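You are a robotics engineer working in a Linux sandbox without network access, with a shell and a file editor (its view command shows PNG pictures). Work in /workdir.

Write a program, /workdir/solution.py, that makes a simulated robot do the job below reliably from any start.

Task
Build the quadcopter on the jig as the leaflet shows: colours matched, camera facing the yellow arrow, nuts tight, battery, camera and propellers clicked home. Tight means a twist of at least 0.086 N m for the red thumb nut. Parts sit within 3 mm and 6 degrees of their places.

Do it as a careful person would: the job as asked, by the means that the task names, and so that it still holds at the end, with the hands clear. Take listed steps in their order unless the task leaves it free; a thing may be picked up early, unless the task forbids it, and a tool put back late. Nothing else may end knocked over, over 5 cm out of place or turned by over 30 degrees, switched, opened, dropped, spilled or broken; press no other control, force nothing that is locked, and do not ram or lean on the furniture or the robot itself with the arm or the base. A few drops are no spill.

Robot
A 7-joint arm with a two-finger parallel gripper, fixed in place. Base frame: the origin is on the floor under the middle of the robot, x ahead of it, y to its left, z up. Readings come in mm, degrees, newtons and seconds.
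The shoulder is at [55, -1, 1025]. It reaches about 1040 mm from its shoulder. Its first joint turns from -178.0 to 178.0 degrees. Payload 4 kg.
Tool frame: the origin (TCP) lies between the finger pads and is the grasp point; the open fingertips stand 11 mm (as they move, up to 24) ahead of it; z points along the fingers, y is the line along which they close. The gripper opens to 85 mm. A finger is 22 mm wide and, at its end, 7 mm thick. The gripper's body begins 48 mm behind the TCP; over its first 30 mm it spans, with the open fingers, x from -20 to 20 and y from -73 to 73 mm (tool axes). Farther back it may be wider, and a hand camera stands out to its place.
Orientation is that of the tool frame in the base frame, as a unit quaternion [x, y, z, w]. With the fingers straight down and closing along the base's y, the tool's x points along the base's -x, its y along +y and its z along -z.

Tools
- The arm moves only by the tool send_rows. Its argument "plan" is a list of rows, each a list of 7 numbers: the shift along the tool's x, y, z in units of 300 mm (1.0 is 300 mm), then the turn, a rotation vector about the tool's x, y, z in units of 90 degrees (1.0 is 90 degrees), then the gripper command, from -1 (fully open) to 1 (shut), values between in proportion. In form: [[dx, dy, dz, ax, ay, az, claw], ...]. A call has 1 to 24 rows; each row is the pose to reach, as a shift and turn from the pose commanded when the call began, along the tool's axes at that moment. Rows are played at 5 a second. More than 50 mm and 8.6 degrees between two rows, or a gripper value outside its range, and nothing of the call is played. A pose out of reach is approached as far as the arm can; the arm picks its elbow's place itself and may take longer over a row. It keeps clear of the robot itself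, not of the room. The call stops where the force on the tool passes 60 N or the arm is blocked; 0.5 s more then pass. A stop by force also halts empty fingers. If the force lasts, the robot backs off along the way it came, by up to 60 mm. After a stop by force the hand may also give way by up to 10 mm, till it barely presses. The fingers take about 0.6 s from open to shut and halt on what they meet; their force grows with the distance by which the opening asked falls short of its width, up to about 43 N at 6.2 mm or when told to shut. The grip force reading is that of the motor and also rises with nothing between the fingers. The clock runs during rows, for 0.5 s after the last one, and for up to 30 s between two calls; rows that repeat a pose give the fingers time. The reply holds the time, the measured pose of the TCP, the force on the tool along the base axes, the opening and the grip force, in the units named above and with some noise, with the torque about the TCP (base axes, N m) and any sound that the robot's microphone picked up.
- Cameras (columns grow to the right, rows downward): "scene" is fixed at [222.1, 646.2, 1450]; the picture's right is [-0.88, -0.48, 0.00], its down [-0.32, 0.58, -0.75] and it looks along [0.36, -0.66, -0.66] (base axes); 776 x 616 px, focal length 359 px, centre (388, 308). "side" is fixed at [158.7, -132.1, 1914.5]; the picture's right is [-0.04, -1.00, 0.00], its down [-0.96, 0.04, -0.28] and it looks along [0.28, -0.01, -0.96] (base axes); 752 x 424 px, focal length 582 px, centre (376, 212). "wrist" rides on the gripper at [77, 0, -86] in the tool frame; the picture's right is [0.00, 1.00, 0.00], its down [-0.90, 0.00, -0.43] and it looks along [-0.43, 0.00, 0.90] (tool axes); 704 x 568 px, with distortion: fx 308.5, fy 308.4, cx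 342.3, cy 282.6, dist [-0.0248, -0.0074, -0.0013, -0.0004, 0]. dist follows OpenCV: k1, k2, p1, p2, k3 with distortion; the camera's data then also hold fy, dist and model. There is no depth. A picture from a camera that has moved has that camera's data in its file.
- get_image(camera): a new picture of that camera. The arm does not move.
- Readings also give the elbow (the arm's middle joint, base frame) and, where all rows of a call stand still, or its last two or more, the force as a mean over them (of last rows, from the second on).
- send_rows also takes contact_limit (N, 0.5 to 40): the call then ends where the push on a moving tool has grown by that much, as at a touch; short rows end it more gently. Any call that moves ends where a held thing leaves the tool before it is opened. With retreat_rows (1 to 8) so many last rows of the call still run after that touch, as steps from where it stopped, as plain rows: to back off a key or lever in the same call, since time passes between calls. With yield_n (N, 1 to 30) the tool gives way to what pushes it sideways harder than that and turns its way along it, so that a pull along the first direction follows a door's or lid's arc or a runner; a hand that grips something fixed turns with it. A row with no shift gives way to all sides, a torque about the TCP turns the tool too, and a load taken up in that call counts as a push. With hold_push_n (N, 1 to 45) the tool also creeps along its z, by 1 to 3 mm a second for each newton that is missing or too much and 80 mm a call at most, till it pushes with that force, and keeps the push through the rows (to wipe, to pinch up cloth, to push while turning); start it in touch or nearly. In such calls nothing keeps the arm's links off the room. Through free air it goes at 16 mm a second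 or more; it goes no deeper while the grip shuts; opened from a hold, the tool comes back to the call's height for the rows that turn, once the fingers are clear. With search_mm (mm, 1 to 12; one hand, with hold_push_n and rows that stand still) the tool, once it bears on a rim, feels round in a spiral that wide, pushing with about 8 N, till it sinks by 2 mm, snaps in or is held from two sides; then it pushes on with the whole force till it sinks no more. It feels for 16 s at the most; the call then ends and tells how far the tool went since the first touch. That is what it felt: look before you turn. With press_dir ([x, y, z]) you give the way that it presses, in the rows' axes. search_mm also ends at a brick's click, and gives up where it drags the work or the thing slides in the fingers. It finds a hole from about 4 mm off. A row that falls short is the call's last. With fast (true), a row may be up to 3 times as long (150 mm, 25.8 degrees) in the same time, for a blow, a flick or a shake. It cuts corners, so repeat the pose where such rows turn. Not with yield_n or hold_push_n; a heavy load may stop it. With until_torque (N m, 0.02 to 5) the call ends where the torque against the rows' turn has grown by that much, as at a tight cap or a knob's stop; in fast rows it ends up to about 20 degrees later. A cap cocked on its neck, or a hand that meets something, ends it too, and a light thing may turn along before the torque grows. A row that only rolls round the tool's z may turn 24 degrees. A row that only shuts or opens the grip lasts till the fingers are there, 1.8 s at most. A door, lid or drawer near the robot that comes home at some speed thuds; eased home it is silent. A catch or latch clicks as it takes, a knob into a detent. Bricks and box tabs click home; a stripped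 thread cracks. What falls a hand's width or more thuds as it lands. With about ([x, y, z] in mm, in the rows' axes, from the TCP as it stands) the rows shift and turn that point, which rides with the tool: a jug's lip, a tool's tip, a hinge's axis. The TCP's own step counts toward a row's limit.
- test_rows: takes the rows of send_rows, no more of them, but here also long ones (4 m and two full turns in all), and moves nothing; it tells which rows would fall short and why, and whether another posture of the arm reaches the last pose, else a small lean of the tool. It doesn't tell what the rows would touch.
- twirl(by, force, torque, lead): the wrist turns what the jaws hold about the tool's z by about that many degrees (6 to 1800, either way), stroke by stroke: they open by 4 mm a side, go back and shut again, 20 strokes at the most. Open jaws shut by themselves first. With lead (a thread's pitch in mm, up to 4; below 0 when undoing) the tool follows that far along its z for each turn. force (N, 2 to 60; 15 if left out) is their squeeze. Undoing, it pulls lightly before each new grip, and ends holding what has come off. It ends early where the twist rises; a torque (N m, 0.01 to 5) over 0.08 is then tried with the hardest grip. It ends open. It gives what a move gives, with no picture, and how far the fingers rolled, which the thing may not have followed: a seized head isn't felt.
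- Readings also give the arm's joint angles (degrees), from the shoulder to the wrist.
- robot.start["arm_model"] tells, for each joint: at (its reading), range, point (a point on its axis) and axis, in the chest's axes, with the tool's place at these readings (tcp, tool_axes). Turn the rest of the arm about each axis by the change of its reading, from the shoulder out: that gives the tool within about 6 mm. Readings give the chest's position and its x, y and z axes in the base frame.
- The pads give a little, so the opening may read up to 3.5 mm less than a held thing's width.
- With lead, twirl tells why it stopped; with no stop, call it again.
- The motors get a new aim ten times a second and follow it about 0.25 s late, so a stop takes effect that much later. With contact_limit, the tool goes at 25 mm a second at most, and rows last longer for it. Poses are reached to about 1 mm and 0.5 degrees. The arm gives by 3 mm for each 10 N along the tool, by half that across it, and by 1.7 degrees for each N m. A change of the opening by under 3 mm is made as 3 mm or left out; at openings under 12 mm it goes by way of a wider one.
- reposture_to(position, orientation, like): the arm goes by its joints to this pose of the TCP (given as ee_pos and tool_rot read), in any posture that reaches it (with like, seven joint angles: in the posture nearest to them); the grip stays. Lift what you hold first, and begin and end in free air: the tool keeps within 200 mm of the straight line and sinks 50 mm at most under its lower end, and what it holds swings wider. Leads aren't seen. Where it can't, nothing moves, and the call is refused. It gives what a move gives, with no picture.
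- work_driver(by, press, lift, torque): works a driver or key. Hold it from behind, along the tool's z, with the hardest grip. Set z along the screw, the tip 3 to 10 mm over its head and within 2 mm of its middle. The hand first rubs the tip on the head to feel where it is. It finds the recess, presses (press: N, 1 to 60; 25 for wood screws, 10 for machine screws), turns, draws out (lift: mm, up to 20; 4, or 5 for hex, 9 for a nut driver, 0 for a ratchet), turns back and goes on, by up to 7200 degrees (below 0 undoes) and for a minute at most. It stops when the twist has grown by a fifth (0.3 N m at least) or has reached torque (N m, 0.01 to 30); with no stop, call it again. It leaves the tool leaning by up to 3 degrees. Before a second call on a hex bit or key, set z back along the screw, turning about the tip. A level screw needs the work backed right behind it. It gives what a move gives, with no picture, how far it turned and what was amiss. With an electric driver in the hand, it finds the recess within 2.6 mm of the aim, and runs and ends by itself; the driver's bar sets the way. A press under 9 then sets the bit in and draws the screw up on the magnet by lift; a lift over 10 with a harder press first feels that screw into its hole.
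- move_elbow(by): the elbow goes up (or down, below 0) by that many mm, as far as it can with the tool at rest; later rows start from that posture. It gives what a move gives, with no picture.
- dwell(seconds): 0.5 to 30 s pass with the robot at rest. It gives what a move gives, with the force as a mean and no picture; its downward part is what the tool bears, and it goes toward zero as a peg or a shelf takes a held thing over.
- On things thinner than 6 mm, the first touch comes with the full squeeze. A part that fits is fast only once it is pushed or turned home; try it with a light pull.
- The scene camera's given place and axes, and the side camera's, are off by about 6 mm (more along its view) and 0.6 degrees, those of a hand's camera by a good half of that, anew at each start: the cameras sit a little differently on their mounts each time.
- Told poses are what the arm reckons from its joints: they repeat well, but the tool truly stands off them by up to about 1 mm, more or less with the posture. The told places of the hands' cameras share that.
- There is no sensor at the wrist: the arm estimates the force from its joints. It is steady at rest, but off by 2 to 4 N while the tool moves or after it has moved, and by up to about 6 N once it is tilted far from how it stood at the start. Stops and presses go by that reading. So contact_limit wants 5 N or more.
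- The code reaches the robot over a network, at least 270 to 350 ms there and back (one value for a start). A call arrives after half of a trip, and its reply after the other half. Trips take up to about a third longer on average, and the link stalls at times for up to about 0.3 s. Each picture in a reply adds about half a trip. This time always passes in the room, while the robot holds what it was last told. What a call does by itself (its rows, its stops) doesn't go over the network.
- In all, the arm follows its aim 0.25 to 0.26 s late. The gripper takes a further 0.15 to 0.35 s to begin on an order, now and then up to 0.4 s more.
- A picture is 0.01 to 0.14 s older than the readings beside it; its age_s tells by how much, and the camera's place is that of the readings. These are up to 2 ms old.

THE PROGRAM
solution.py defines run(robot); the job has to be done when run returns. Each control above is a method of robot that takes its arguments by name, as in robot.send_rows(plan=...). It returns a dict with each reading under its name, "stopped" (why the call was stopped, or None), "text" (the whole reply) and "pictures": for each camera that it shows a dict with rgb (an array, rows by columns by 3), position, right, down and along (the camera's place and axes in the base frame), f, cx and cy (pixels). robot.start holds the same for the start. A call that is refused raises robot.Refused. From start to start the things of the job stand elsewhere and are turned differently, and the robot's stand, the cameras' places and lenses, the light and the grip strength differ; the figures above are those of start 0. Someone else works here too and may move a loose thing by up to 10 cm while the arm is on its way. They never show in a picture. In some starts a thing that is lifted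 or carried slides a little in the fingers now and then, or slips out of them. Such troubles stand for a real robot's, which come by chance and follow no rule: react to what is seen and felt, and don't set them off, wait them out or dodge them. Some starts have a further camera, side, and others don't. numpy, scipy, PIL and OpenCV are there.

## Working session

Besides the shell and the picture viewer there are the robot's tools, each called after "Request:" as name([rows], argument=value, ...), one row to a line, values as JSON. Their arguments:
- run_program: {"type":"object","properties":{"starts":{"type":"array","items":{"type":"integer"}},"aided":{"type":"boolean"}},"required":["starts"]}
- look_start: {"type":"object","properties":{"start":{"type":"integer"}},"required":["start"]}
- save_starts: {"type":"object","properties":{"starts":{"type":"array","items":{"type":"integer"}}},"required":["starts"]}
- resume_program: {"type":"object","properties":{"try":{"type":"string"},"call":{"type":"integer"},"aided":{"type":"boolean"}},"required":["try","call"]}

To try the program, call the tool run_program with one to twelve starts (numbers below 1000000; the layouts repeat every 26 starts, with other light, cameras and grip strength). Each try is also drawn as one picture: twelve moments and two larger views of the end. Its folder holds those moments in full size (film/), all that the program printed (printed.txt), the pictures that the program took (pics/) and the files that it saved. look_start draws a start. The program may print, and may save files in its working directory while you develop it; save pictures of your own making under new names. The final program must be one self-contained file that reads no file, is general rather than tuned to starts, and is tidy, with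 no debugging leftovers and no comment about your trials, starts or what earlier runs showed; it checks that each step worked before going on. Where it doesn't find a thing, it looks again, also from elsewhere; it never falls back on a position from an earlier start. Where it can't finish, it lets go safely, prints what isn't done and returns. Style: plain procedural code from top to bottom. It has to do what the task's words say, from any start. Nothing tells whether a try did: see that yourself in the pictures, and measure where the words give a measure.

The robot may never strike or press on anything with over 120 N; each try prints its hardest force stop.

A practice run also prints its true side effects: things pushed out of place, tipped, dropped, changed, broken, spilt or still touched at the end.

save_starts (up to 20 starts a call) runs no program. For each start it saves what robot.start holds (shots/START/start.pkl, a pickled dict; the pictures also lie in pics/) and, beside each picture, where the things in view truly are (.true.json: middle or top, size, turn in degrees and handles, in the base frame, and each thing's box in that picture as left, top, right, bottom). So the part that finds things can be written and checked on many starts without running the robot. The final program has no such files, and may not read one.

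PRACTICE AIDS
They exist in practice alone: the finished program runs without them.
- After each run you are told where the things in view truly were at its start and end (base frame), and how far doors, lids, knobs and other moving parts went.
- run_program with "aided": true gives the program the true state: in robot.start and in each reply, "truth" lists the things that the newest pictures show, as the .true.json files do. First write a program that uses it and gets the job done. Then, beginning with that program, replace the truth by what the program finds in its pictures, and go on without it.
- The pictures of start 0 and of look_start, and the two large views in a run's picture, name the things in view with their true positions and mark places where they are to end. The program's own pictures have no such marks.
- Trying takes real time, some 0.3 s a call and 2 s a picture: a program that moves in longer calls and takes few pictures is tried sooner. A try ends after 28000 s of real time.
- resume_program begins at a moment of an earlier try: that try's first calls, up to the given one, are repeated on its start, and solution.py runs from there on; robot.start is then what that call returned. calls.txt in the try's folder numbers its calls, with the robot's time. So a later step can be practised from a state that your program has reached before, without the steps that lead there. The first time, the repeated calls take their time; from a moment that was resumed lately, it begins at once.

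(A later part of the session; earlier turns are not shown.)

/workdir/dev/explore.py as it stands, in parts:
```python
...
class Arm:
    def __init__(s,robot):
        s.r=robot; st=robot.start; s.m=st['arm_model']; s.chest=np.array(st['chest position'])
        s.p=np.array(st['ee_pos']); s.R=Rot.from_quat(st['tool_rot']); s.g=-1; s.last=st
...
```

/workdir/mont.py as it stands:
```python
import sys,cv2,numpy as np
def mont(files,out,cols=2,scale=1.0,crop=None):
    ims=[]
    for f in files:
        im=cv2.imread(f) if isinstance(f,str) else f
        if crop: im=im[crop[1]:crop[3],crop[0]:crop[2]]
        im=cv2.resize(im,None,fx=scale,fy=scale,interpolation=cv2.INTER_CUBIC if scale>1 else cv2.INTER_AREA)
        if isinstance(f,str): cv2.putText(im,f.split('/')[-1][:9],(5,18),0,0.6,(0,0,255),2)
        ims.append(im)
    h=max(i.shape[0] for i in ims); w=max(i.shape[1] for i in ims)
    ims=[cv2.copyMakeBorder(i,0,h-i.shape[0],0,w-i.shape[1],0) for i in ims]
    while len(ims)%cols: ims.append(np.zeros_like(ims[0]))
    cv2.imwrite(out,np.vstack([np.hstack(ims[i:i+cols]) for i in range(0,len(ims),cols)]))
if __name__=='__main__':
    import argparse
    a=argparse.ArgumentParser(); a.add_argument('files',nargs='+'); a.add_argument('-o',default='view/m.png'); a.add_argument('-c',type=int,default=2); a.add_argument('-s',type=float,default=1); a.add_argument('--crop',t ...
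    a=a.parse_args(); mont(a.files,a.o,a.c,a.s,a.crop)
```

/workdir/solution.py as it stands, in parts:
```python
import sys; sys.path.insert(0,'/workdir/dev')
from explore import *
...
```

View /workdir/view/m.png

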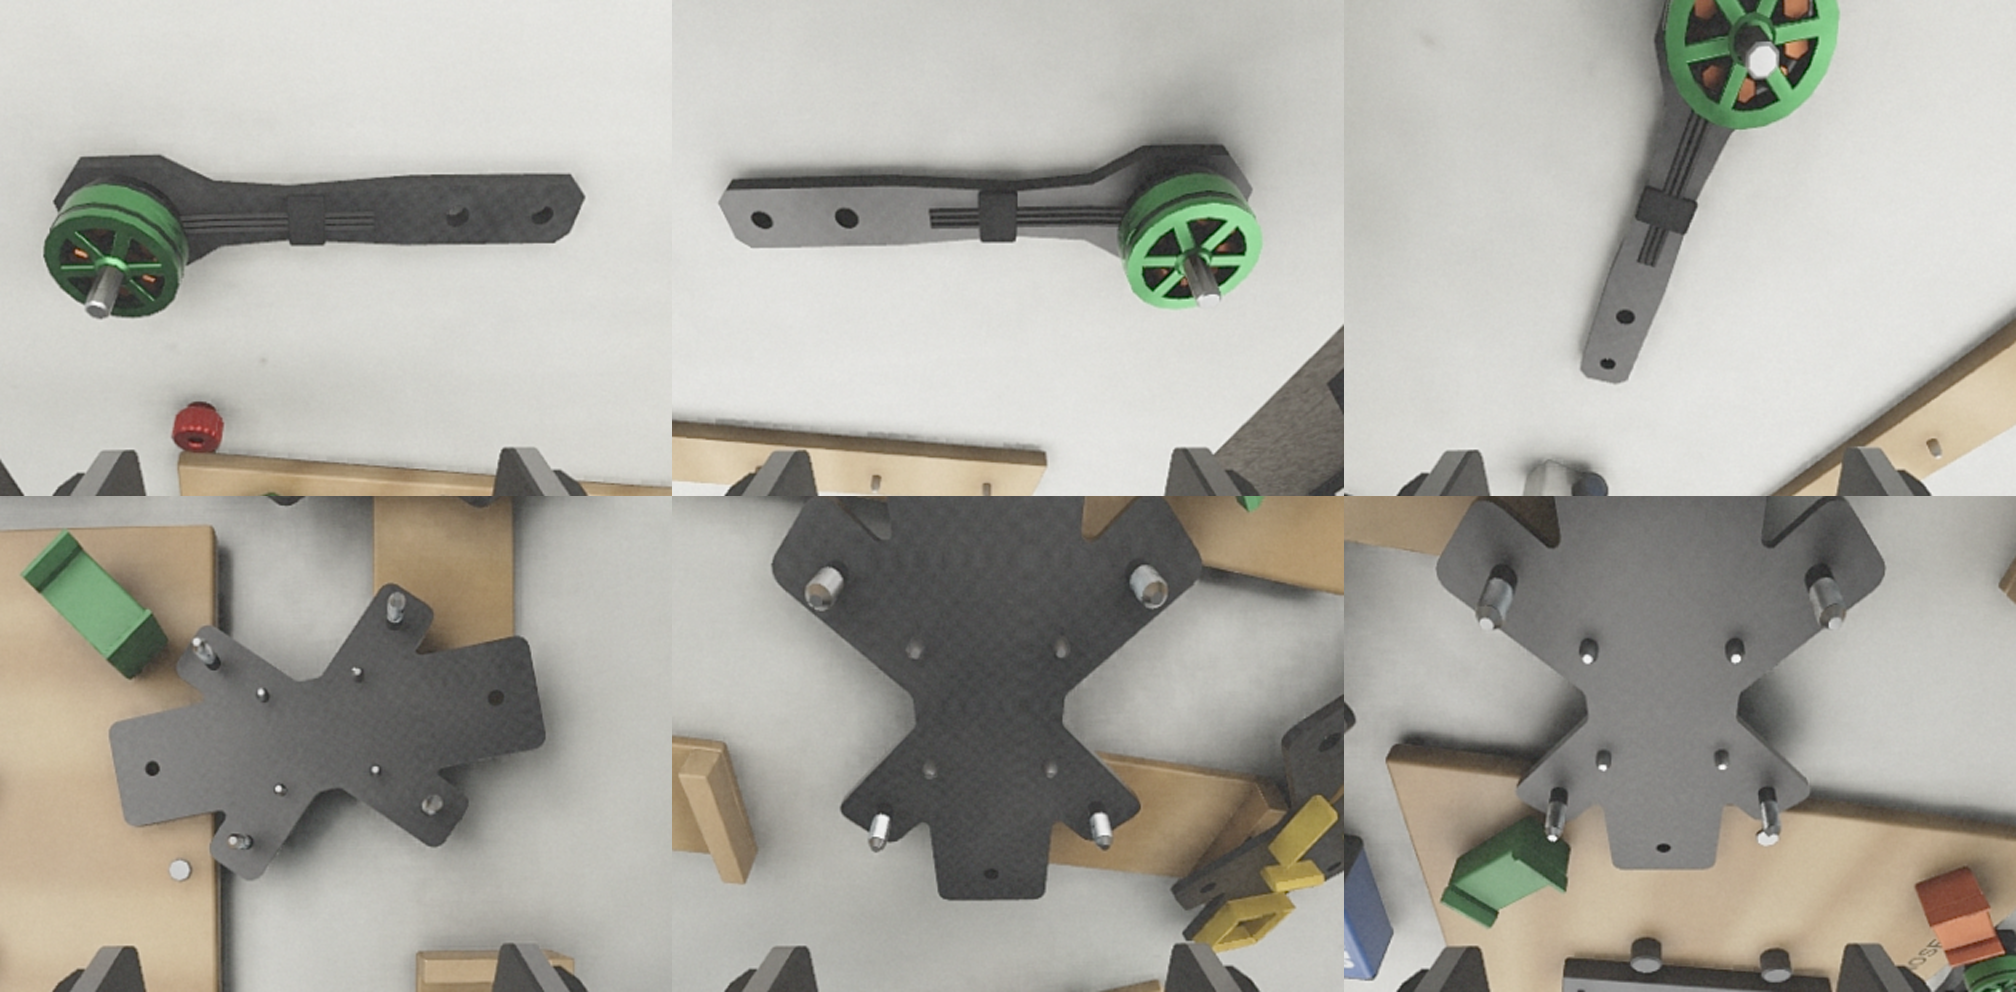

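View /workdir/view/m2.png

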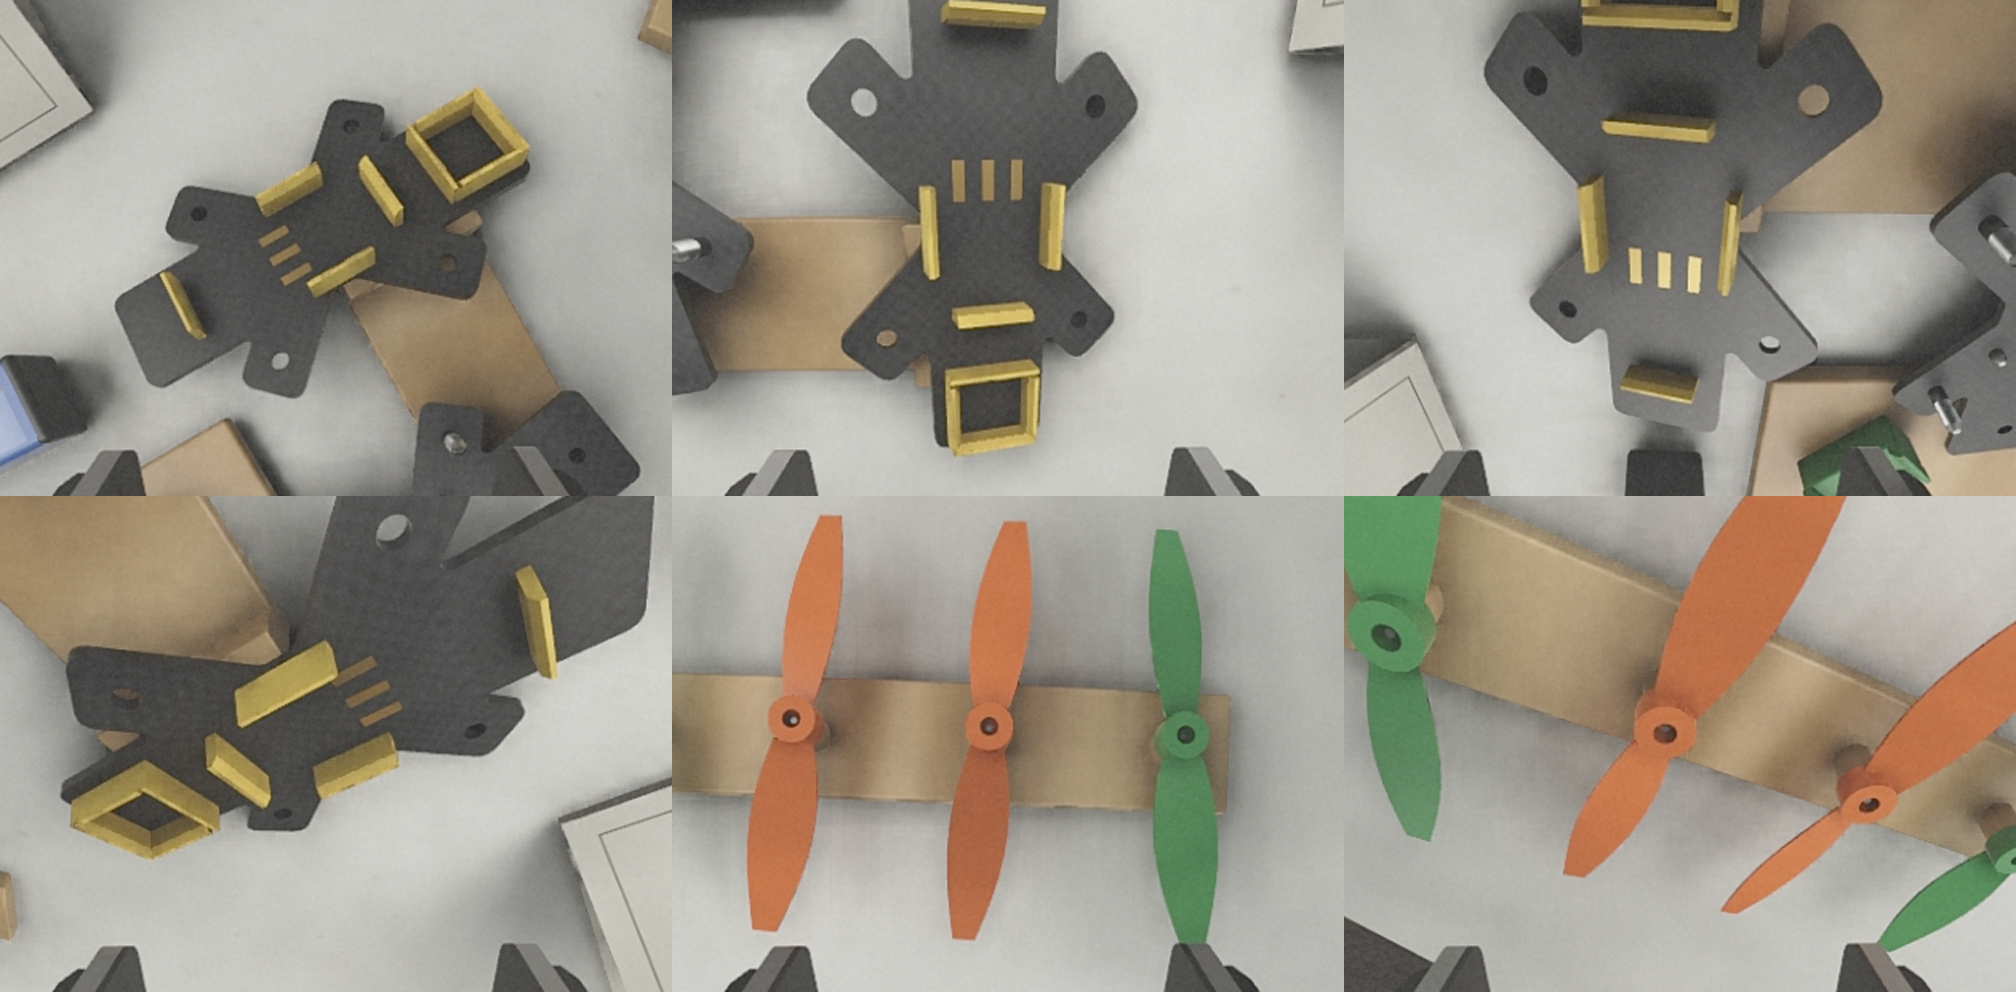

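```bash
cd /workdir; python3 - <<'E'
import cv2,numpy as np
from mont import mont
def L(n,b,s,g=0.7):
    im=cv2.imread(f'runs/005_start0/pics/{n:03d}_wrist.png')[b[1]:b[3],b[0]:b[2]]; return cv2.resize((255*(im/255.)**g).astype(np.uint8),None,fx=s,fy=s,interpolation=cv2.INTER_CUBIC)
mont([L(156,(210,60,480,330),1.6),L(162,(210,60,480,330),1.6),L(168,(210,60,480,330),1.6),L(174,(290,120,398,228),4),L(179,(290,120,398,228),4),L(80,(230,280,284,334),8)],'view/m.png',3)
E
```

```text
(no output)
```

View /workdir/view/m.png

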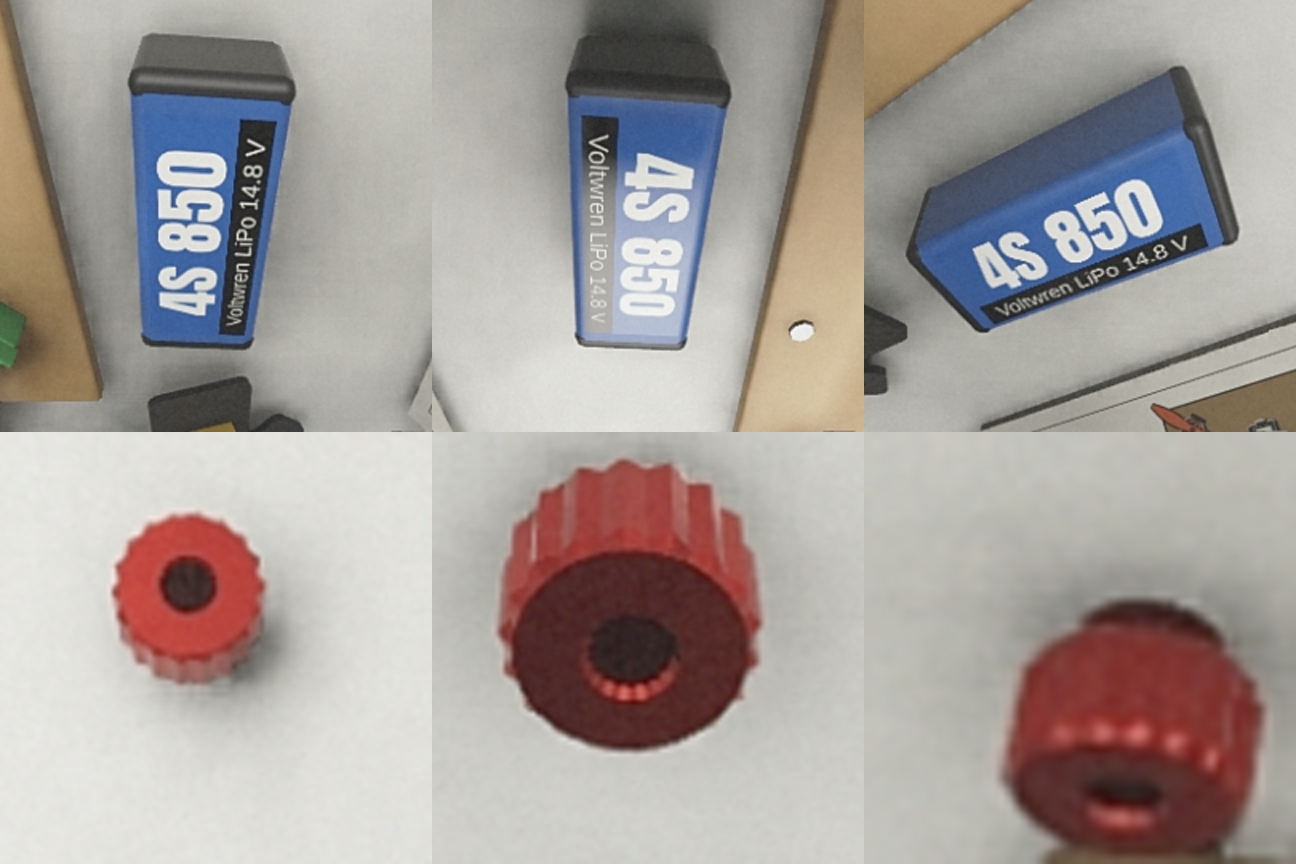

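```bash
cd /workdir; mkdir -p src; cat > src/a_geometry.py <<'E'
import cv2
import numpy as np
from scipy.spatial import ConvexHull
from scipy.spatial.transform import Rotation

UP = np.array([0.0, 0.0, 1.0])


# ---------------------------------------------------------------- poses (4 x 4, mm, degrees)

def pose(at=(0, 0, 0), rot=None):
    T = np.eye(4)
    T[:3, 3] = at
    if rot is not None:
        T[:3, :3] = rot
    return T


def shift(x=0.0, y=0.0, z=0.0):
    return pose((x, y, z))


def turn(x=0.0, y=0.0, z=0.0):
    """The pose that turns by this rotation vector."""
    return pose(rot=cv2.Rodrigues(np.radians([float(x), float(y), float(z)]))[0])


def inverse(T):
    return pose(-T[:3, :3].T @ T[:3, 3], T[:3, :3].T)


def apply(T, points):
    return np.asarray(points, float) @ T[:3, :3].T + T[:3, 3]


def unit(v):
    return v / np.maximum(np.linalg.norm(v, axis=-1, keepdims=True), 1e-12)


def rotvec(T):
    return Rotation.from_matrix(T[:3, :3]).as_rotvec(degrees=True)


def angle_between(a, b):
    return float(np.degrees(np.arccos(np.clip(unit(a) @ unit(b), -1, 1))))


def heading(v):
    return float(np.degrees(np.arctan2(v[1], v[0])))


def apart(A, B):
    """Distance and angle between two poses."""
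    return float(np.linalg.norm(A[:3, 3] - B[:3, 3])), float(np.linalg.norm(rotvec(inverse(A) @ B)))


def nudged(T, step):
    """T shifted by step[:3] and turned about its own origin by step[3:], both in the outer axes."""
    return pose(T[:3, 3] + step[:3], turn(*step[3:])[:3, :3] @ T[:3, :3])


def offset(T, origin):
    """The step that nudges origin into T."""
    return np.r_[T[:3, 3] - origin[:3, 3], rotvec(T @ inverse(origin))]


def between(A, B, share):
    return nudged(A, offset(B, A) * share)


# ---------------------------------------------------------------- shapes: unions of convex solids

def solid(corners, paint):
    return np.asarray(corners, float), paint


def prism(outline, z0, z1, paint):
    return solid([(x, y, z) for x, y in outline for z in (z0, z1)], paint)


def block(x0, x1, y0, y1, z0, z1, paint):
    return prism([(x0, y0), (x1, y0), (x1, y1), (x0, y1)], z0, z1, paint)


def lathe(profile, paint, x=0.0, y=0.0, sides=16):
    """A round solid from (radius, height) pairs."""
    a = np.arange(sides) * 2 * np.pi / sides
    return solid([(x + r * np.cos(t), y + r * np.sin(t), z) for r, z in profile for t in a], paint)


def rod(radius, z0, z1, paint, x=0.0, y=0.0, sides=16):
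    return lathe([(radius, z0), (radius, z1)], paint, x, y, sides)


def rounded(half_x, half_y, radius):
    a = np.radians([0, 30, 60, 90])
    return [(sx * (half_x - radius + radius * np.cos(t)), sy * (half_y - radius + radius * np.sin(t)))
            for sx in (-1, 1) for sy in (-1, 1) for t in a]


def moved(T, solids):
    return [(apply(T, corners), paint) for corners, paint in solids]


def make_shape(solids, spacing=2.0):
    """Face planes of every solid, and points along every edge with the two faces that meet there."""
    all_planes, edges = [], []
    for index, (corners, _) in enumerate(solids):
        hull = ConvexHull(corners)
        planes = hull.equations[np.unique(hull.equations.round(5) + 0.0, axis=0, return_index=True)[1]]
        all_planes.append(planes)
        for i, triangle in enumerate(hull.simplices):
            for k, j in enumerate(hull.neighbors[i]):
                n1, n2 = hull.equations[i, :3], hull.equations[j, :3]
                if j > i and n1 @ n2 < 0.9999:
                    a, b = corners[np.delete(triangle, k)]
                    length = np.linalg.norm(b - a)
                    count = max(1, round(length / spacing))
                    for share in (np.arange(count) + 0.5) / count:
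                        edges.append(np.r_[a + (b - a) * share, (b - a) / length, n1, n2, index])
    edges = np.array(edges)
    corners = np.vstack([c for c, _ in solids])
    return {"solids": solids, "paint": np.array([p for _, p in solids]), "corners": corners,
            "planes": np.vstack(all_planes), "first": np.cumsum([0] + [len(p) for p in all_planes[:-1]]),
            "point": edges[:, 0:3], "tangent": edges[:, 3:6], "n1": edges[:, 6:9], "n2": edges[:, 9:12],
            "radius": float(np.linalg.norm(corners, axis=1).max())}


def cast(shape, origin, rays):
    """First hit of each ray: distance in ray lengths (inf for none), solid and face normal."""
    planes, first = shape["planes"], shape["first"]
    height = planes[:, :3] @ origin + planes[:, 3]
    slope = rays @ planes[:, :3].T
    slope[np.abs(slope) < 1e-12] = 1e-12
    t = -height / slope
    entering = np.where(slope < 0, t, -np.inf)
    enter = np.maximum.reduceat(entering, first, axis=1)
    leave = np.minimum.reduceat(np.where(slope > 0, t, np.inf), first, axis=1)
    enter = np.where((enter < leave) & (enter > 0), enter, np.inf)
    which = enter.argmin(axis=1)
    reach = enter[np.arange(len(rays)), which]
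    return reach, which, planes[(entering == reach[:, None]).argmax(axis=1), :3]


def clearance(shape, points):
    """How far each point lies outside the shape, at least (below zero: inside)."""
    height = points @ shape["planes"][:, :3].T + shape["planes"][:, 3]
    return np.maximum.reduceat(height, shape["first"], axis=1).min(axis=1)
E
cat > dev/io_.py <<'E'
import json,cv2,numpy as np,glob
def load_pic(png):
    d=json.load(open(png[:-4]+'.json'))
    p={k:(np.array(v) if isinstance(v,list) else v) for k,v in d.items()}
    p['rgb']=cv2.imread(png)[:,:,::-1].copy()
    return p
E
cat > dev/ortho.py <<'E'
import sys; sys.path[:0]=['/workdir/dev','/workdir/src','/workdir']
from a_geometry import *
from io_ import *
def camT(p): 
    R=np.array([p['right'],p['down'],p['along']]).T
    u,_,v=np.linalg.svd(R); return pose(p['position'],u@v)
def proj(p,T,X):
    c=apply(inverse(T),X); x=c[...,0]/c[...,2]; y=c[...,1]/c[...,2]
    k1,k2,p1,p2,k3=p.get('dist',np.zeros(5)); r=x*x+y*y; s=1+k1*r+k2*r*r
    return np.stack([p['f']*(x*s+2*p1*x*y+p2*(r+2*x*x))+p['cx'],p.get('fy',p['f'])*(y*s+p1*(r+2*y*y)+2*p2*x*y)+p['cy']],-1)
def ortho(p,T,P,x0,x1,y0,y1,z,s=4,grid=10,gamma=0.7):
    xs=np.arange(x0,x1,1/s); ys=np.arange(y1,y0,-1/s)
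    X,Y=np.meshgrid(xs,ys); uv=proj(p,T,apply(P,np.stack([X,Y,X*0+z],-1))).astype(np.float32)
    im=cv2.remap(p['rgb'],uv[...,0],uv[...,1],cv2.INTER_CUBIC)[:,:,::-1]
    im=(255*(im/255.)**gamma).astype(np.uint8).copy()
    if grid:
        ov=im.copy()
        for x in range(int(np.ceil(x0/grid)*grid),int(x1),grid):
            cv2.line(ov,(int((x-x0)*s),0),(int((x-x0)*s),9999),(255,0,255) if x==0 else (255,255,0),1); cv2.putText(im,str(x),(int((x-x0)*s)+1,10),0,0.33,(0,0,255),1);cv2.putText(ov,str(x),(int((x-x0)*s)+1,10),0,0.33,(0,0,255),1)
        for y in range(int(np.ceil(y0/grid)*grid),int(y1),grid):
            cv2.line(ov,(0,int((y1-y)*s)),(9999,int((y1-y)*s)),(255,0,255) if y==0 else (255,255,0),1); cv2.putText(im,str(y),(1,int((y1-y)*s)-1),0,0.33,(0,0,255),1);cv2.putText(ov,str(y),(1,int((y1-y)*s)-1),0,0.33,(0,0,255),1)
        im=cv2.addWeighted(im,0.7,ov,0.3,0)
    return im
E
python3 - <<'E'
import sys; sys.path[:0]=['/workdir/dev']
from ortho import *
from scipy.optimize import least_squares
# calibrate on the yellow arrow's corners and the board's screws, found by colour near rough places
ids=[5,11,17,23,31,38,44]
P=[load_pic(f'runs/005_start0/pics/{n:03d}_wrist.png') for n in ids]
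from mont import mont
mont([ortho(p,camT(p),pose((480,-140,0)),-130,130,-130,130,749,2.5,20) for p in P[:4]]+[ortho(P[4],camT(P[4]),pose((480,-140,0)),-130,130,-130,130,z,2.5,20) for z in (749,761)],'view/m.png',3)
E
```

```text
(no output)
```

View /workdir/view/m.png

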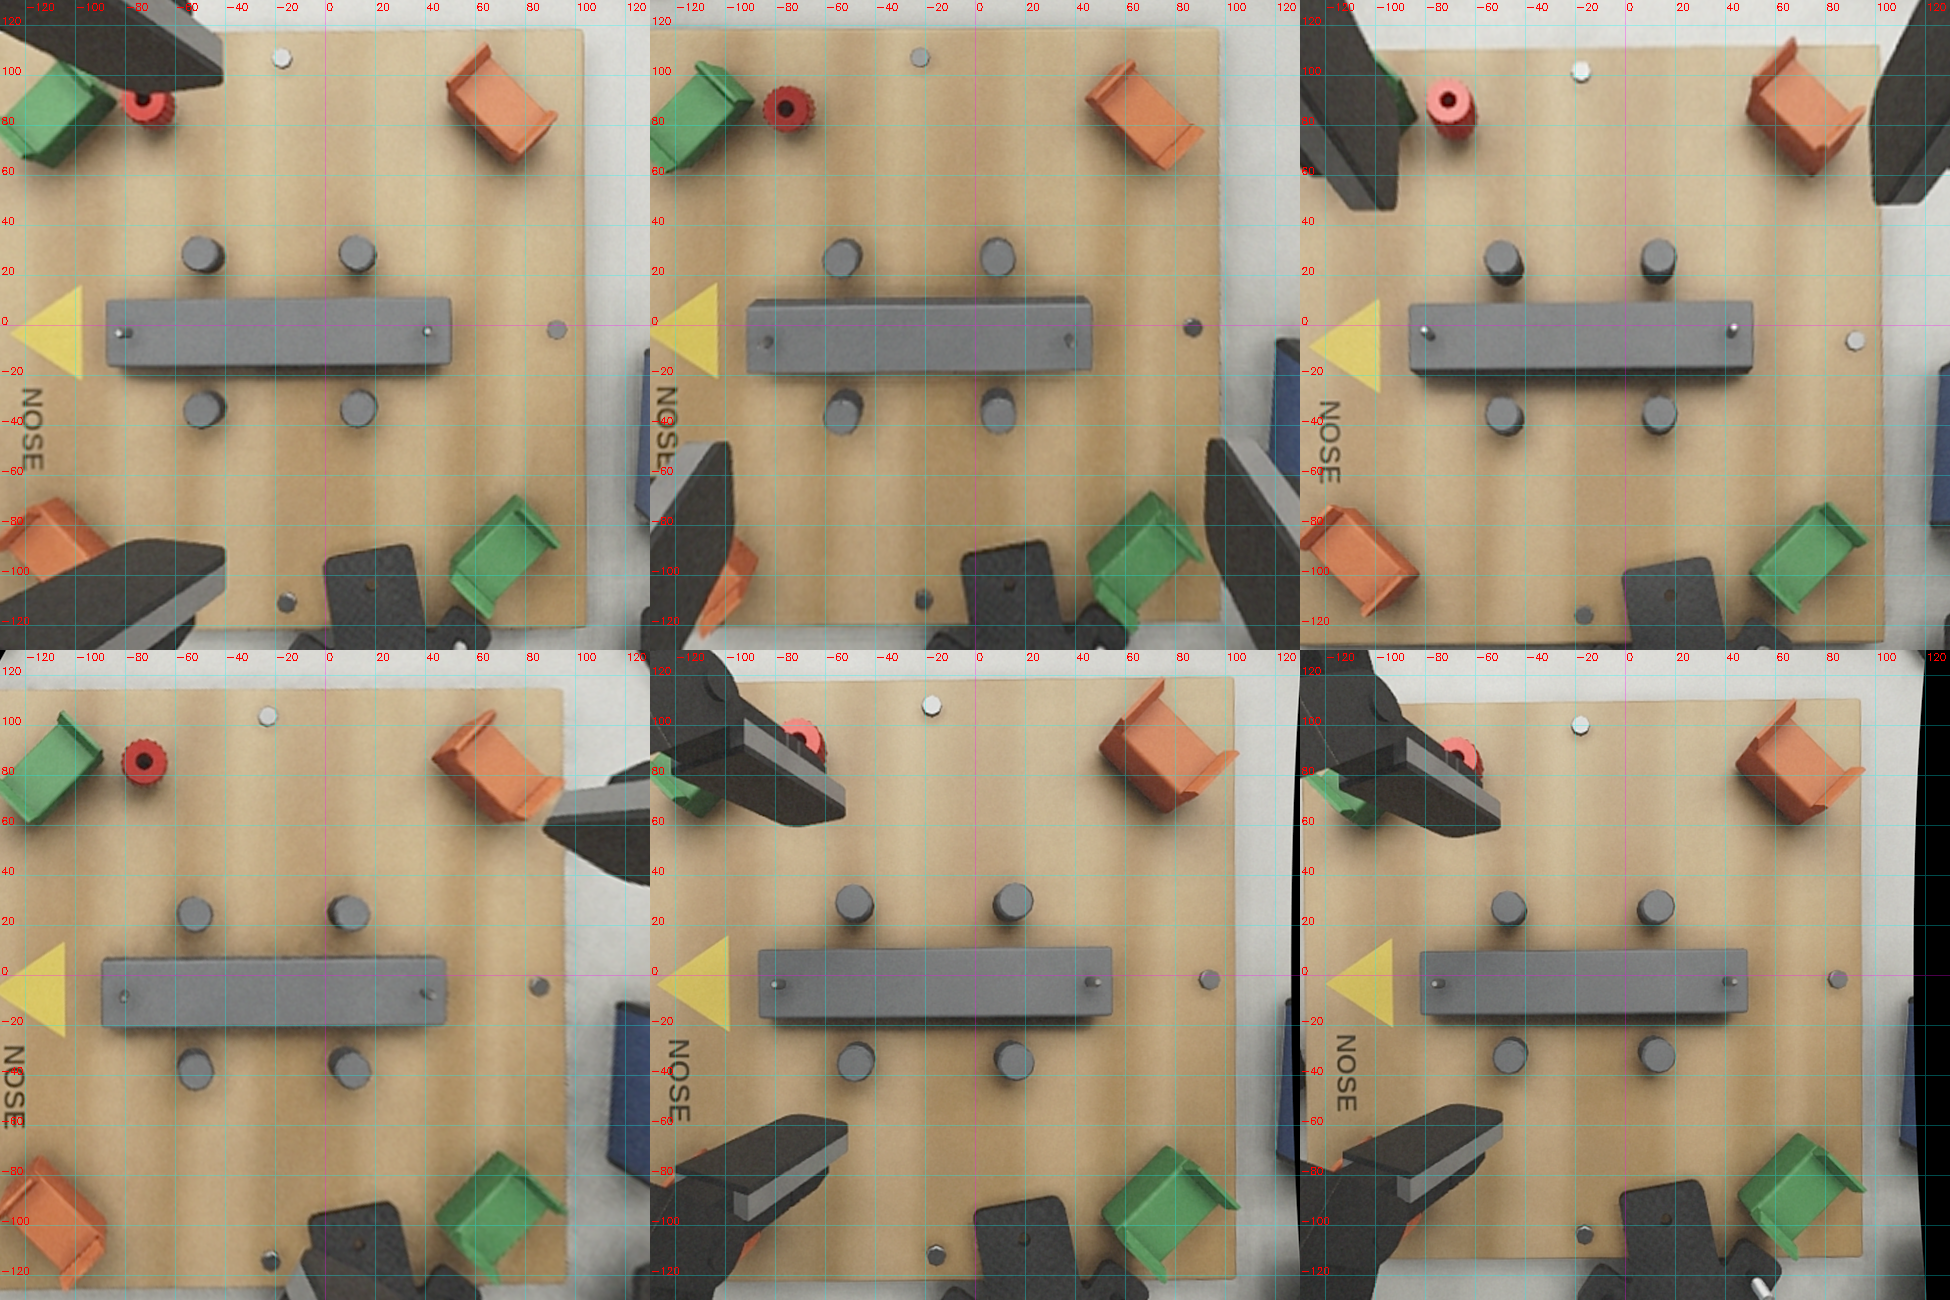

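```bash
cd /workdir; cat > src/c_fitting.py <<'E'
# ---------------------------------------------------------------- pictures

def make_view(picture):
    """A picture with its colours scaled so that the table top is (1, 1, 1)."""
    rgb = picture["rgb"].astype(np.float32)
    sample = rgb[::4, ::4].reshape(-1, 3)
    top, low = sample.max(axis=1), sample.min(axis=1)
    pale = (top - low < 0.2 * top) & (top > 0.6 * np.percentile(top, 95))
    white = np.median(sample[pale], axis=0) if pale.any() else np.full(3, 200.0)
    level = max(white.mean(), 0.9 * np.percentile(top, 90))
    u, _, v = np.linalg.svd(np.array([picture["right"], picture["down"], picture["along"]]).T)
    return {"rgb": rgb / np.float32(white * level / white.mean()), "told": pose(picture["position"], u @ v),
            "focal": np.array([picture["f"], picture.get("fy", picture["f"])]),
            "centre": np.array([picture["cx"], picture["cy"]]), "dist": picture.get("dist", np.zeros(5)),
            "hidden": np.zeros(rgb.shape[:2], np.uint8)}


def project(view, points):
    """Pixels of points given in the camera's frame."""
    depth = np.maximum(points[..., 2], 1e-3)
    x, y = points[..., 0] / depth, points[..., 1] / depth
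    k1, k2, p1, p2, k3 = view["dist"]
    r = np.minimum(x * x + y * y, 3.0)
    scale = 1 + r * (k1 + r * (k2 + r * k3))
    xy, xx, yy = np.clip(x * y, -3, 3), np.minimum(x * x, 3), np.minimum(y * y, 3)
    bent = np.stack([x * scale + 2 * p1 * xy + p2 * (r + 2 * xx), y * scale + p1 * (r + 2 * yy) + 2 * p2 * xy], -1)
    return np.clip(bent * view["focal"] + view["centre"], -9000, 9000)


def sample(image, pixels):
    flat = pixels.reshape(-1, 2).astype(np.float32)
    count = len(flat)
    grid = np.resize(flat, (count // 256 + 1, 256, 2))
    values = cv2.remap(image, grid, None, cv2.INTER_LINEAR, borderMode=cv2.BORDER_REPLICATE)
    return values.reshape(-1, *image.shape[2:])[:count].reshape(pixels.shape[:-1] + image.shape[2:])


def in_sight(view, pixels):
    rows, columns = view["hidden"].shape
    inside = (pixels[..., 0] > 4) & (pixels[..., 0] < columns - 5) & (pixels[..., 1] > 4) & (pixels[..., 1] < rows - 5)
    return inside & (sample(view["hidden"], pixels) == 0)


HUES = {"red": (-20, 8, 0.35), "orange": (8, 25, 0.5), "wood": (25, 42, 0.22), "yellow": (42, 62, 0.45),
        "green": (85, 165, 0.28), "blue": (200, 245, 0.28)}


def likeness(rgb, paint):
    """From 0 to 1: how well these colours suit a paint."""
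    hsv = cv2.cvtColor(np.float32(rgb).reshape(-1, 1, 3), cv2.COLOR_RGB2HSV).reshape(rgb.shape)
    hue, value = hsv[..., 0], hsv[..., 2]
    vivid = hsv[..., 1] * value / (value + 0.06)

    def above(x, limit, soft):
        return np.clip(0.5 + (x - limit) / soft, 0, 1)

    if paint in HUES:
        low, high, least = HUES[paint]
        off = np.abs((hue - (low + high) / 2 + 180) % 360 - 180)
        return above(-off, (low - high) / 2, 4) * above(vivid, 0.9 * least, 0.12)
    if paint == "black":
        return above(-vivid, -0.25, 0.15) * above(-value, -0.55, 0.25)
    if paint == "grey":
        return above(-vivid, -0.25, 0.15)
    if paint == "white":
        return above(-vivid, -0.18, 0.1) * above(value, 0.5, 0.25)
    return np.ones_like(value)


# ---------------------------------------------------------------- fitting shapes to edges

def outline(view, shape, T, blockers=()):
    """The shape's edge points that show at pose T (camera frame), with the paint on either side."""
    eye = inverse(T)[:3, 3]
    ray = shape["point"] - eye
    front1, front2 = (shape["n1"] * ray).sum(1) < 0, (shape["n2"] * ray).sum(1) < 0
    crease = front1 & front2 & ((shape["n1"] * shape["n2"]).sum(1) < 0.5)
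    index = np.flatnonzero((front1 != front2) | crease)
    index = index[in_sight(view, project(view, apply(T, shape["point"][index])))]
    if len(index):
        index = index[cast(shape, eye, ray[index])[0] > 1 - 0.15 / np.linalg.norm(ray[index], axis=1)]
    for other, U in blockers:
        if len(index):
            local = inverse(U) @ T
            index = index[cast(other, apply(local, eye), ray[index] @ local[:3, :3].T)[0] > 0.997]
    if not len(index):
        return None
    ray, tangent = ray[index], shape["tangent"][index]
    across = unit(np.cross(ray, tangent))
    across *= np.sign(((shape["n1"] + shape["n2"])[index] * across).sum(1, keepdims=True) + 1e-9)
    step = across * np.linalg.norm(ray, axis=1, keepdims=True) * 1.2 / view["focal"][0]
    sides = []
    for rays in (ray - step, ray + step):
        reach, which, normal = cast(shape, eye, rays)
        sides.append((np.where(np.isfinite(reach), shape["paint"][which], ""), normal))
    (inner, n_in), (outer, n_out) = sides
    same = inner == outer
    keep = (inner != "") & (inner != "steel") & (outer != "steel") & (~same | ((n_in * n_out).sum(1) < 0.5))
    if not keep.any():
        return None
    return {"point": shape["point"][index[keep]], "tangent": tangent[keep], "across": across[keep],
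            "inner": inner[keep], "outer": outer[keep], "border": ~same[keep]}


def find_edges(view, edges, T, span):
    """For each edge point the likeliest edge in the picture within span pixels across it."""
    pixel = project(view, apply(T, edges["point"]))
    along = unit(project(view, apply(T, edges["point"] + 0.1 * edges["tangent"])) - pixel)
    normal = along[:, ::-1] * (1, -1)
    outward = project(view, apply(T, edges["point"] + 0.1 * edges["across"])) - pixel
    normal *= np.sign((normal * outward).sum(1, keepdims=True))
    steps = np.arange(-2 * span - 5, 2 * span + 6) / 2
    line = pixel[:, None] + steps[None, :, None] * normal[:, None]
    colours = sum(sample(view["rgb"], line + k * along[:, None]) for k in (-1, 0, 1)) / 3
    slope = np.linalg.norm(colours[:, 5:-3] - colours[:, 3:-5], axis=2)
    inside, outside = colours[:, :-8], colours[:, 8:]
    suits = np.ones_like(slope)
    for paint in set(edges["inner"]):
        rows = edges["inner"] == paint
        suits[rows] = likeness(inside[rows], paint)
        if paint == "black":
            rows = rows & edges["border"]
            suits[rows] *= outside[rows].max(axis=2) > 1.1 * inside[rows].max(axis=2)
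        elif paint != "white":
            rows = rows & edges["border"]
            suits[rows] *= 1 - 0.7 * likeness(outside[rows], paint)
    for paint in set(edges["outer"]) - {""}:
        rows = edges["outer"] == paint
        suits[rows] *= 0.2 + 0.8 * likeness(outside[rows], paint)
    left, middle, right = slope[:, :-2], slope[:, 1:-1], slope[:, 2:]
    wide = np.linalg.norm(outside - inside, axis=2)[:, 1:-1]
    sharp = np.clip((middle / (wide + 1e-6) - 0.25) / 0.1, 0, 1)
    strength = np.where((middle >= left) & (middle > right), suits[:, 1:-1] * sharp * middle / (middle + 0.05), 0)
    strength *= (middle > 0.02) & in_sight(view, line[:, 5:-5])
    steps = steps[5:-5]
    best = (strength * np.exp(-0.5 * (steps / span) ** 2)).argmax(axis=1)
    rows = np.arange(len(best))
    a, b, c = left[rows, best], middle[rows, best], right[rows, best]
    where = steps[best] + 0.25 * np.clip((c - a) / np.maximum(2 * b - a - c, 1e-9), -1, 1)
    weight = strength[rows, best] * np.where(edges["border"], 1.0, 0.4)
    return pixel + where[:, None] * normal, normal, np.where(strength[rows, best] > 0.15, weight, 0.0)


def fit_edges(shape, views, place, spread, spans, blockers=None):
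    """Least squares over the pictures. place(x, k) is the shape's pose in camera k; x has the prior spread.

    Returns x, the share of the outline that lies on edges, and the covariance of x."""
    spread = np.asarray(spread, float)
    x, support, covariance = np.zeros(len(spread)), 0.0, np.diag(spread ** 2)
    for span in spans:
        found = []
        for k, view in enumerate(views):
            T = place(x, k)
            edges = outline(view, shape, T, blockers[k] if blockers else ())
            if edges:
                found.append((k, edges, *find_edges(view, edges, T, span)))
        if not found:
            return x, 0.0, covariance

        def misses(y):
            return np.concatenate([((project(views[k], apply(place(y, k), edges["point"])) - target) * normal).sum(1)
                                   for k, edges, target, normal, _ in found])

        weight = np.concatenate([f[4] for f in found])
        border = np.concatenate([f[1]["border"] for f in found])
        miss = misses(x)
        jacobian = np.stack([(misses(x + 0.01 * e) - miss) / 0.01 for e in np.eye(len(x))], axis=1)
        step = np.zeros(len(x))
        for scale in np.array([0.6, 0.4, 0.25, 0.2, 0.2]) * span:
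            robust = weight / (1 + ((miss + jacobian @ step) / max(scale, 0.6)) ** 2) ** 2
            covariance = np.linalg.inv(jacobian.T @ (jacobian * robust[:, None]) + np.diag(spread ** -2))
            step = -covariance @ (jacobian.T @ (robust * miss) + x / spread ** 2)
        x = x + step
        support = float(((np.abs(miss + jacobian @ step) < 1.0) & (weight > 0))[border].sum() / max(border.sum(), 20))
    return x, support, covariance
E
cat > dev/devfit.py <<'E'
import sys; sys.path[:0]=['/workdir/dev','/workdir']
import glob
_G=globals()
for _f in sorted(glob.glob('/workdir/src/[a-c]_*.py')): exec(compile(open(_f).read(),_f,'exec'),_G)
from io_ import load_pic
from mont import mont
MOUNT0=pose((77,0,-86),np.array([[0,1,0],[-0.9028,0,-0.4301],[-0.4301,0,0.9028]]).T)
def V(run,n,cam='wrist'):
    v=make_view(load_pic(glob.glob(f'/workdir/runs/{run}*/pics/{n:03d}_{cam}.png')[0]))
    if cam=='wrist':
        for poly in ([(0,425),(130,400),(172,355),(200,325),(232,325),(240,372),(205,470),(215,490),(470,490),(485,468),(440,372),(448,323),(484,323),(515,355),(560,400),(704,420),(704,568),(0,568)],):
            cv2.fillPoly(v['hidden'],[np.array(poly)],1)
    return v
def draw(view,items,s=3,margin=25,gamma=0.7,box=None):
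    pts=[]
    for shape,T in items:
        e=outline(view,shape,T)
        if e: pts.append((project(view,apply(T,e['point'])),e['border']))
    allp=np.vstack([p for p,_ in pts]) if pts else np.array([[0,0],[704,568]])
    H,W=view['rgb'].shape[:2]
    x0,y0=np.maximum(allp.min(0)-margin,0).astype(int); x1,y1=np.minimum(allp.max(0)+margin,(W,H)).astype(int)
    if box: x0,y0,x1,y1=box
    if s>20: s=s/max(x1-x0,y1-y0)
    im=(np.clip(view['rgb'][y0:y1,x0:x1,::-1]*0.8,0,1)**gamma*255).astype(np.uint8)
    im=cv2.resize(im,None,fx=s,fy=s,interpolation=cv2.INTER_CUBIC)
    for p,b in pts:
        for q,bb in zip(p,b):
            cv2.circle(im,tuple((((q-(x0,y0))+0.5)*s*16-8).astype(int)),16,(255,0,255) if bb else (255,255,0),-1,cv2.LINE_AA,4)
    return im
def fit_params(build,par,free,views,place,spread,spans=(4,3,2,2,2),psig=2.0,verbose=True):
    """fit pose vector x and named shape parameters"""
    par=dict(par); x=np.zeros(len(spread)); spread=np.array(spread,float); p0=np.array([par[n] for n in free],float)
    for span in spans:
        sol=build(**par); shape=make_shape(sol,1.5); C=shape['corners']
        dC=[(np.vstack([c for c,_ in build(**{**par,n:par[n]+0.01})])-C)/0.01 for n in free]
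        Js=[];ms=[];ws=[]
        for k,v in enumerate(views):
            T=place(x,k); e=outline(v,shape,T)
            if not e: continue
            tg,nm,w=find_edges(v,e,T,span); P=e['point']
            d=C[None]-P[:,None]; al=(d*e['tangent'][:,None]).sum(2); on=np.linalg.norm(d-al[...,None]*e['tangent'][:,None],axis=2)<1e-4
            ia=np.where(on&(al>0),al,1e9).argmin(1); ib=np.where(on&(al<0),-al,1e9).argmin(1); r=np.arange(len(P))
            wa=(-al[r,ib]/(al[r,ia]-al[r,ib]))[:,None]
            f=lambda y,PP: ((project(v,apply(place(y,k),PP))-tg)*nm).sum(1)
            m=f(x,P)
            J=[(f(x+0.01*ee,P)-m)/0.01 for ee in np.eye(len(x))]+[(f(x,P+0.01*(D[ia]*wa+D[ib]*(1-wa)))-m)/0.01 for D in dC]
            Js.append(np.array(J).T); ms.append(m); ws.append(w)
        J=np.vstack(Js); m=np.concatenate(ms); w=np.concatenate(ws)
        sp=np.r_[spread,np.full(len(free),psig)]; cur=np.r_[x,np.array([par[n] for n in free])-p0]; st=np.zeros(len(sp))
        for sc in np.array([0.6,0.4,0.25,0.2,0.2])*span:
            rb=w/(1+((m+J@st)/max(sc,0.6))**2)**2
            cov=np.linalg.inv(J.T@(J*rb[:,None])+np.diag(sp**-2.)); st=-cov@(J.T@(rb*m)+cur/sp**2)
        x=x+st[:len(x)]
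        for n,d in zip(free,st[len(x):]): par[n]+=d
    res=m+J@st; ok=(abs(res)<1)&(w>0)
    if verbose:
        print('support %.2f rms %.2f'%(ok.mean(),res[ok].std()),' '.join('%s=%.2f(%.2f)'%(n,par[n],s) for n,s in zip(free,np.sqrt(np.diag(cov))[len(x):])))
    return x,par
E
cat > dev/m_jig.py <<'E'
from devfit import *
def jig(B=120,th=9,bx=13,by=66,bz=10,pr=7,px=30,t0=83,t1=112,tw=19,cr=120,cl=12,cw=18,ci=15,cz=13,cz2=20,cz3=17,ci2=17,pin=58,pinr=1.7,pinz=17):
    S=[block(-B,B,-B,B,-th,0,'wood'),block(-bx,bx,-by,by,0,bz,'grey'),prism([(-tw,t0),(tw,t0),(0,t1)],0,0.1,'yellow')]
    for a,c in ((45,'green'),(135,'orange'),(225,'green'),(315,'orange')):
        S.append(rod(pr,0,bz,'grey',px*np.sign(np.cos(np.radians(a))),px*np.sign(np.sin(np.radians(a)))))
        S+=moved(turn(z=a),[block(cr-cl,cr+cl,-cw,cw,0,cz,c)]+[solid([(x,s*y,z) for x in (cr-cl,cr+cl) for y,z in ((ci,cz),(cw,cz),(cw,cz2),(ci2,cz2),(ci,cz3))],c) for s in (1,-1)])
    for s in (1,-1): S.append(rod(pinr,bz,pinz,'steel',0,s*pin,8))
    return S
import inspect
def defaults(f): return {k:v.default for k,v in inspect.signature(f).parameters.items()}
if __name__=='__main__':
    ids=[5,11,17,23,31,38,44,50]
    Vs=[V('005',n) for n in ids]
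    J0=shift(459,-144,749)@turn(z=90.5)
    def mount(x): return MOUNT0@pose(x[6:9],turn(*x[9:12])[:3,:3])
    def cam(x,k):
        tool=Vs[k]['told']@inverse(MOUNT0)
        return nudged(tool,x[12+6*k:18+6*k])@mount(x)
    place=lambda x,k: inverse(cam(x,k))@nudged(J0,x[:6])
    sp=[5,5,2,.05,.05,2]+[4,4,4,.5,.5,.5]+[.4,.4,.4,.05,.05,.05]*len(ids)
    p=defaults(jig)
    x,p=fit_params(jig,p,[k for k in p if k not in('pin','pinr','pinz')],Vs,place,sp,spans=(12,8,5,4,3,2,2))
    np.set_printoptions(precision=2,suppress=True)
    print(x.reshape(-1,6)); print(nudged(J0,x[:6])); np.save('dev/mount005.npy',inverse(MOUNT0)@mount(x)); np.save('dev/jig005.npy',nudged(J0,x[:6]))
    sh=make_shape(jig(**p))
    mont([draw(Vs[k],[(sh,place(x,k))],1.4,box=(0,0,704,500)) for k in (4,5,6,7)],'view/m.png')
E
time python3 dev/m_jig.py
```

```text
support 0.87 rms 0.38 B=119.59(0.40) th=9.00(2.00) bx=12.61(0.05) by=66.26(0.23) bz=10.01(0.09) pr=6.97(0.03) px=30.17(0.10) t0=81.59(0.28) t1=110.54(0.41) tw=19.30(0.12) cr=120.49(0.41) cl=9.59(0.05) cw=18.91(0.07) ci=14.98(0.10) cz=13.66(0.11) cz2=20.19(0.14) cz3=16.42(0.33) ci2=17.14(0.23)
[[ 1.85 -0.39 -0.45  0.02  0.02 -0.41]
 [ 0.77  1.02  1.37 -0.43  0.32  0.37]
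 [-0.11  0.04 -0.15  0.01  0.    0.01]
 [ 0.06 -0.   -0.01  0.01  0.02 -0.  ]
 [ 0.08 -0.27  0.02  0.01  0.01 -0.02]
 [-0.25  0.14 -0.04 -0.01  0.01  0.  ]
 [-0.14 -0.01 -0.07 -0.02 -0.07 -0.01]
 [-0.03 -0.04  0.02 -0.02  0.02 -0.  ]
 [ 0.14  0.02  0.02  0.01  0.03  0.01]
 [ 0.23  0.12  0.23 -0.02 -0.03  0.02]]
[[  -0.     -1.      0.    460.85]
 [   1.     -0.     -0.   -144.39]
 [   0.      0.      1.    748.55]
 [   0.      0.      0.      1.  ]]
real	0m4.430s
user	0m8.033s
sys	0m0.232s
```

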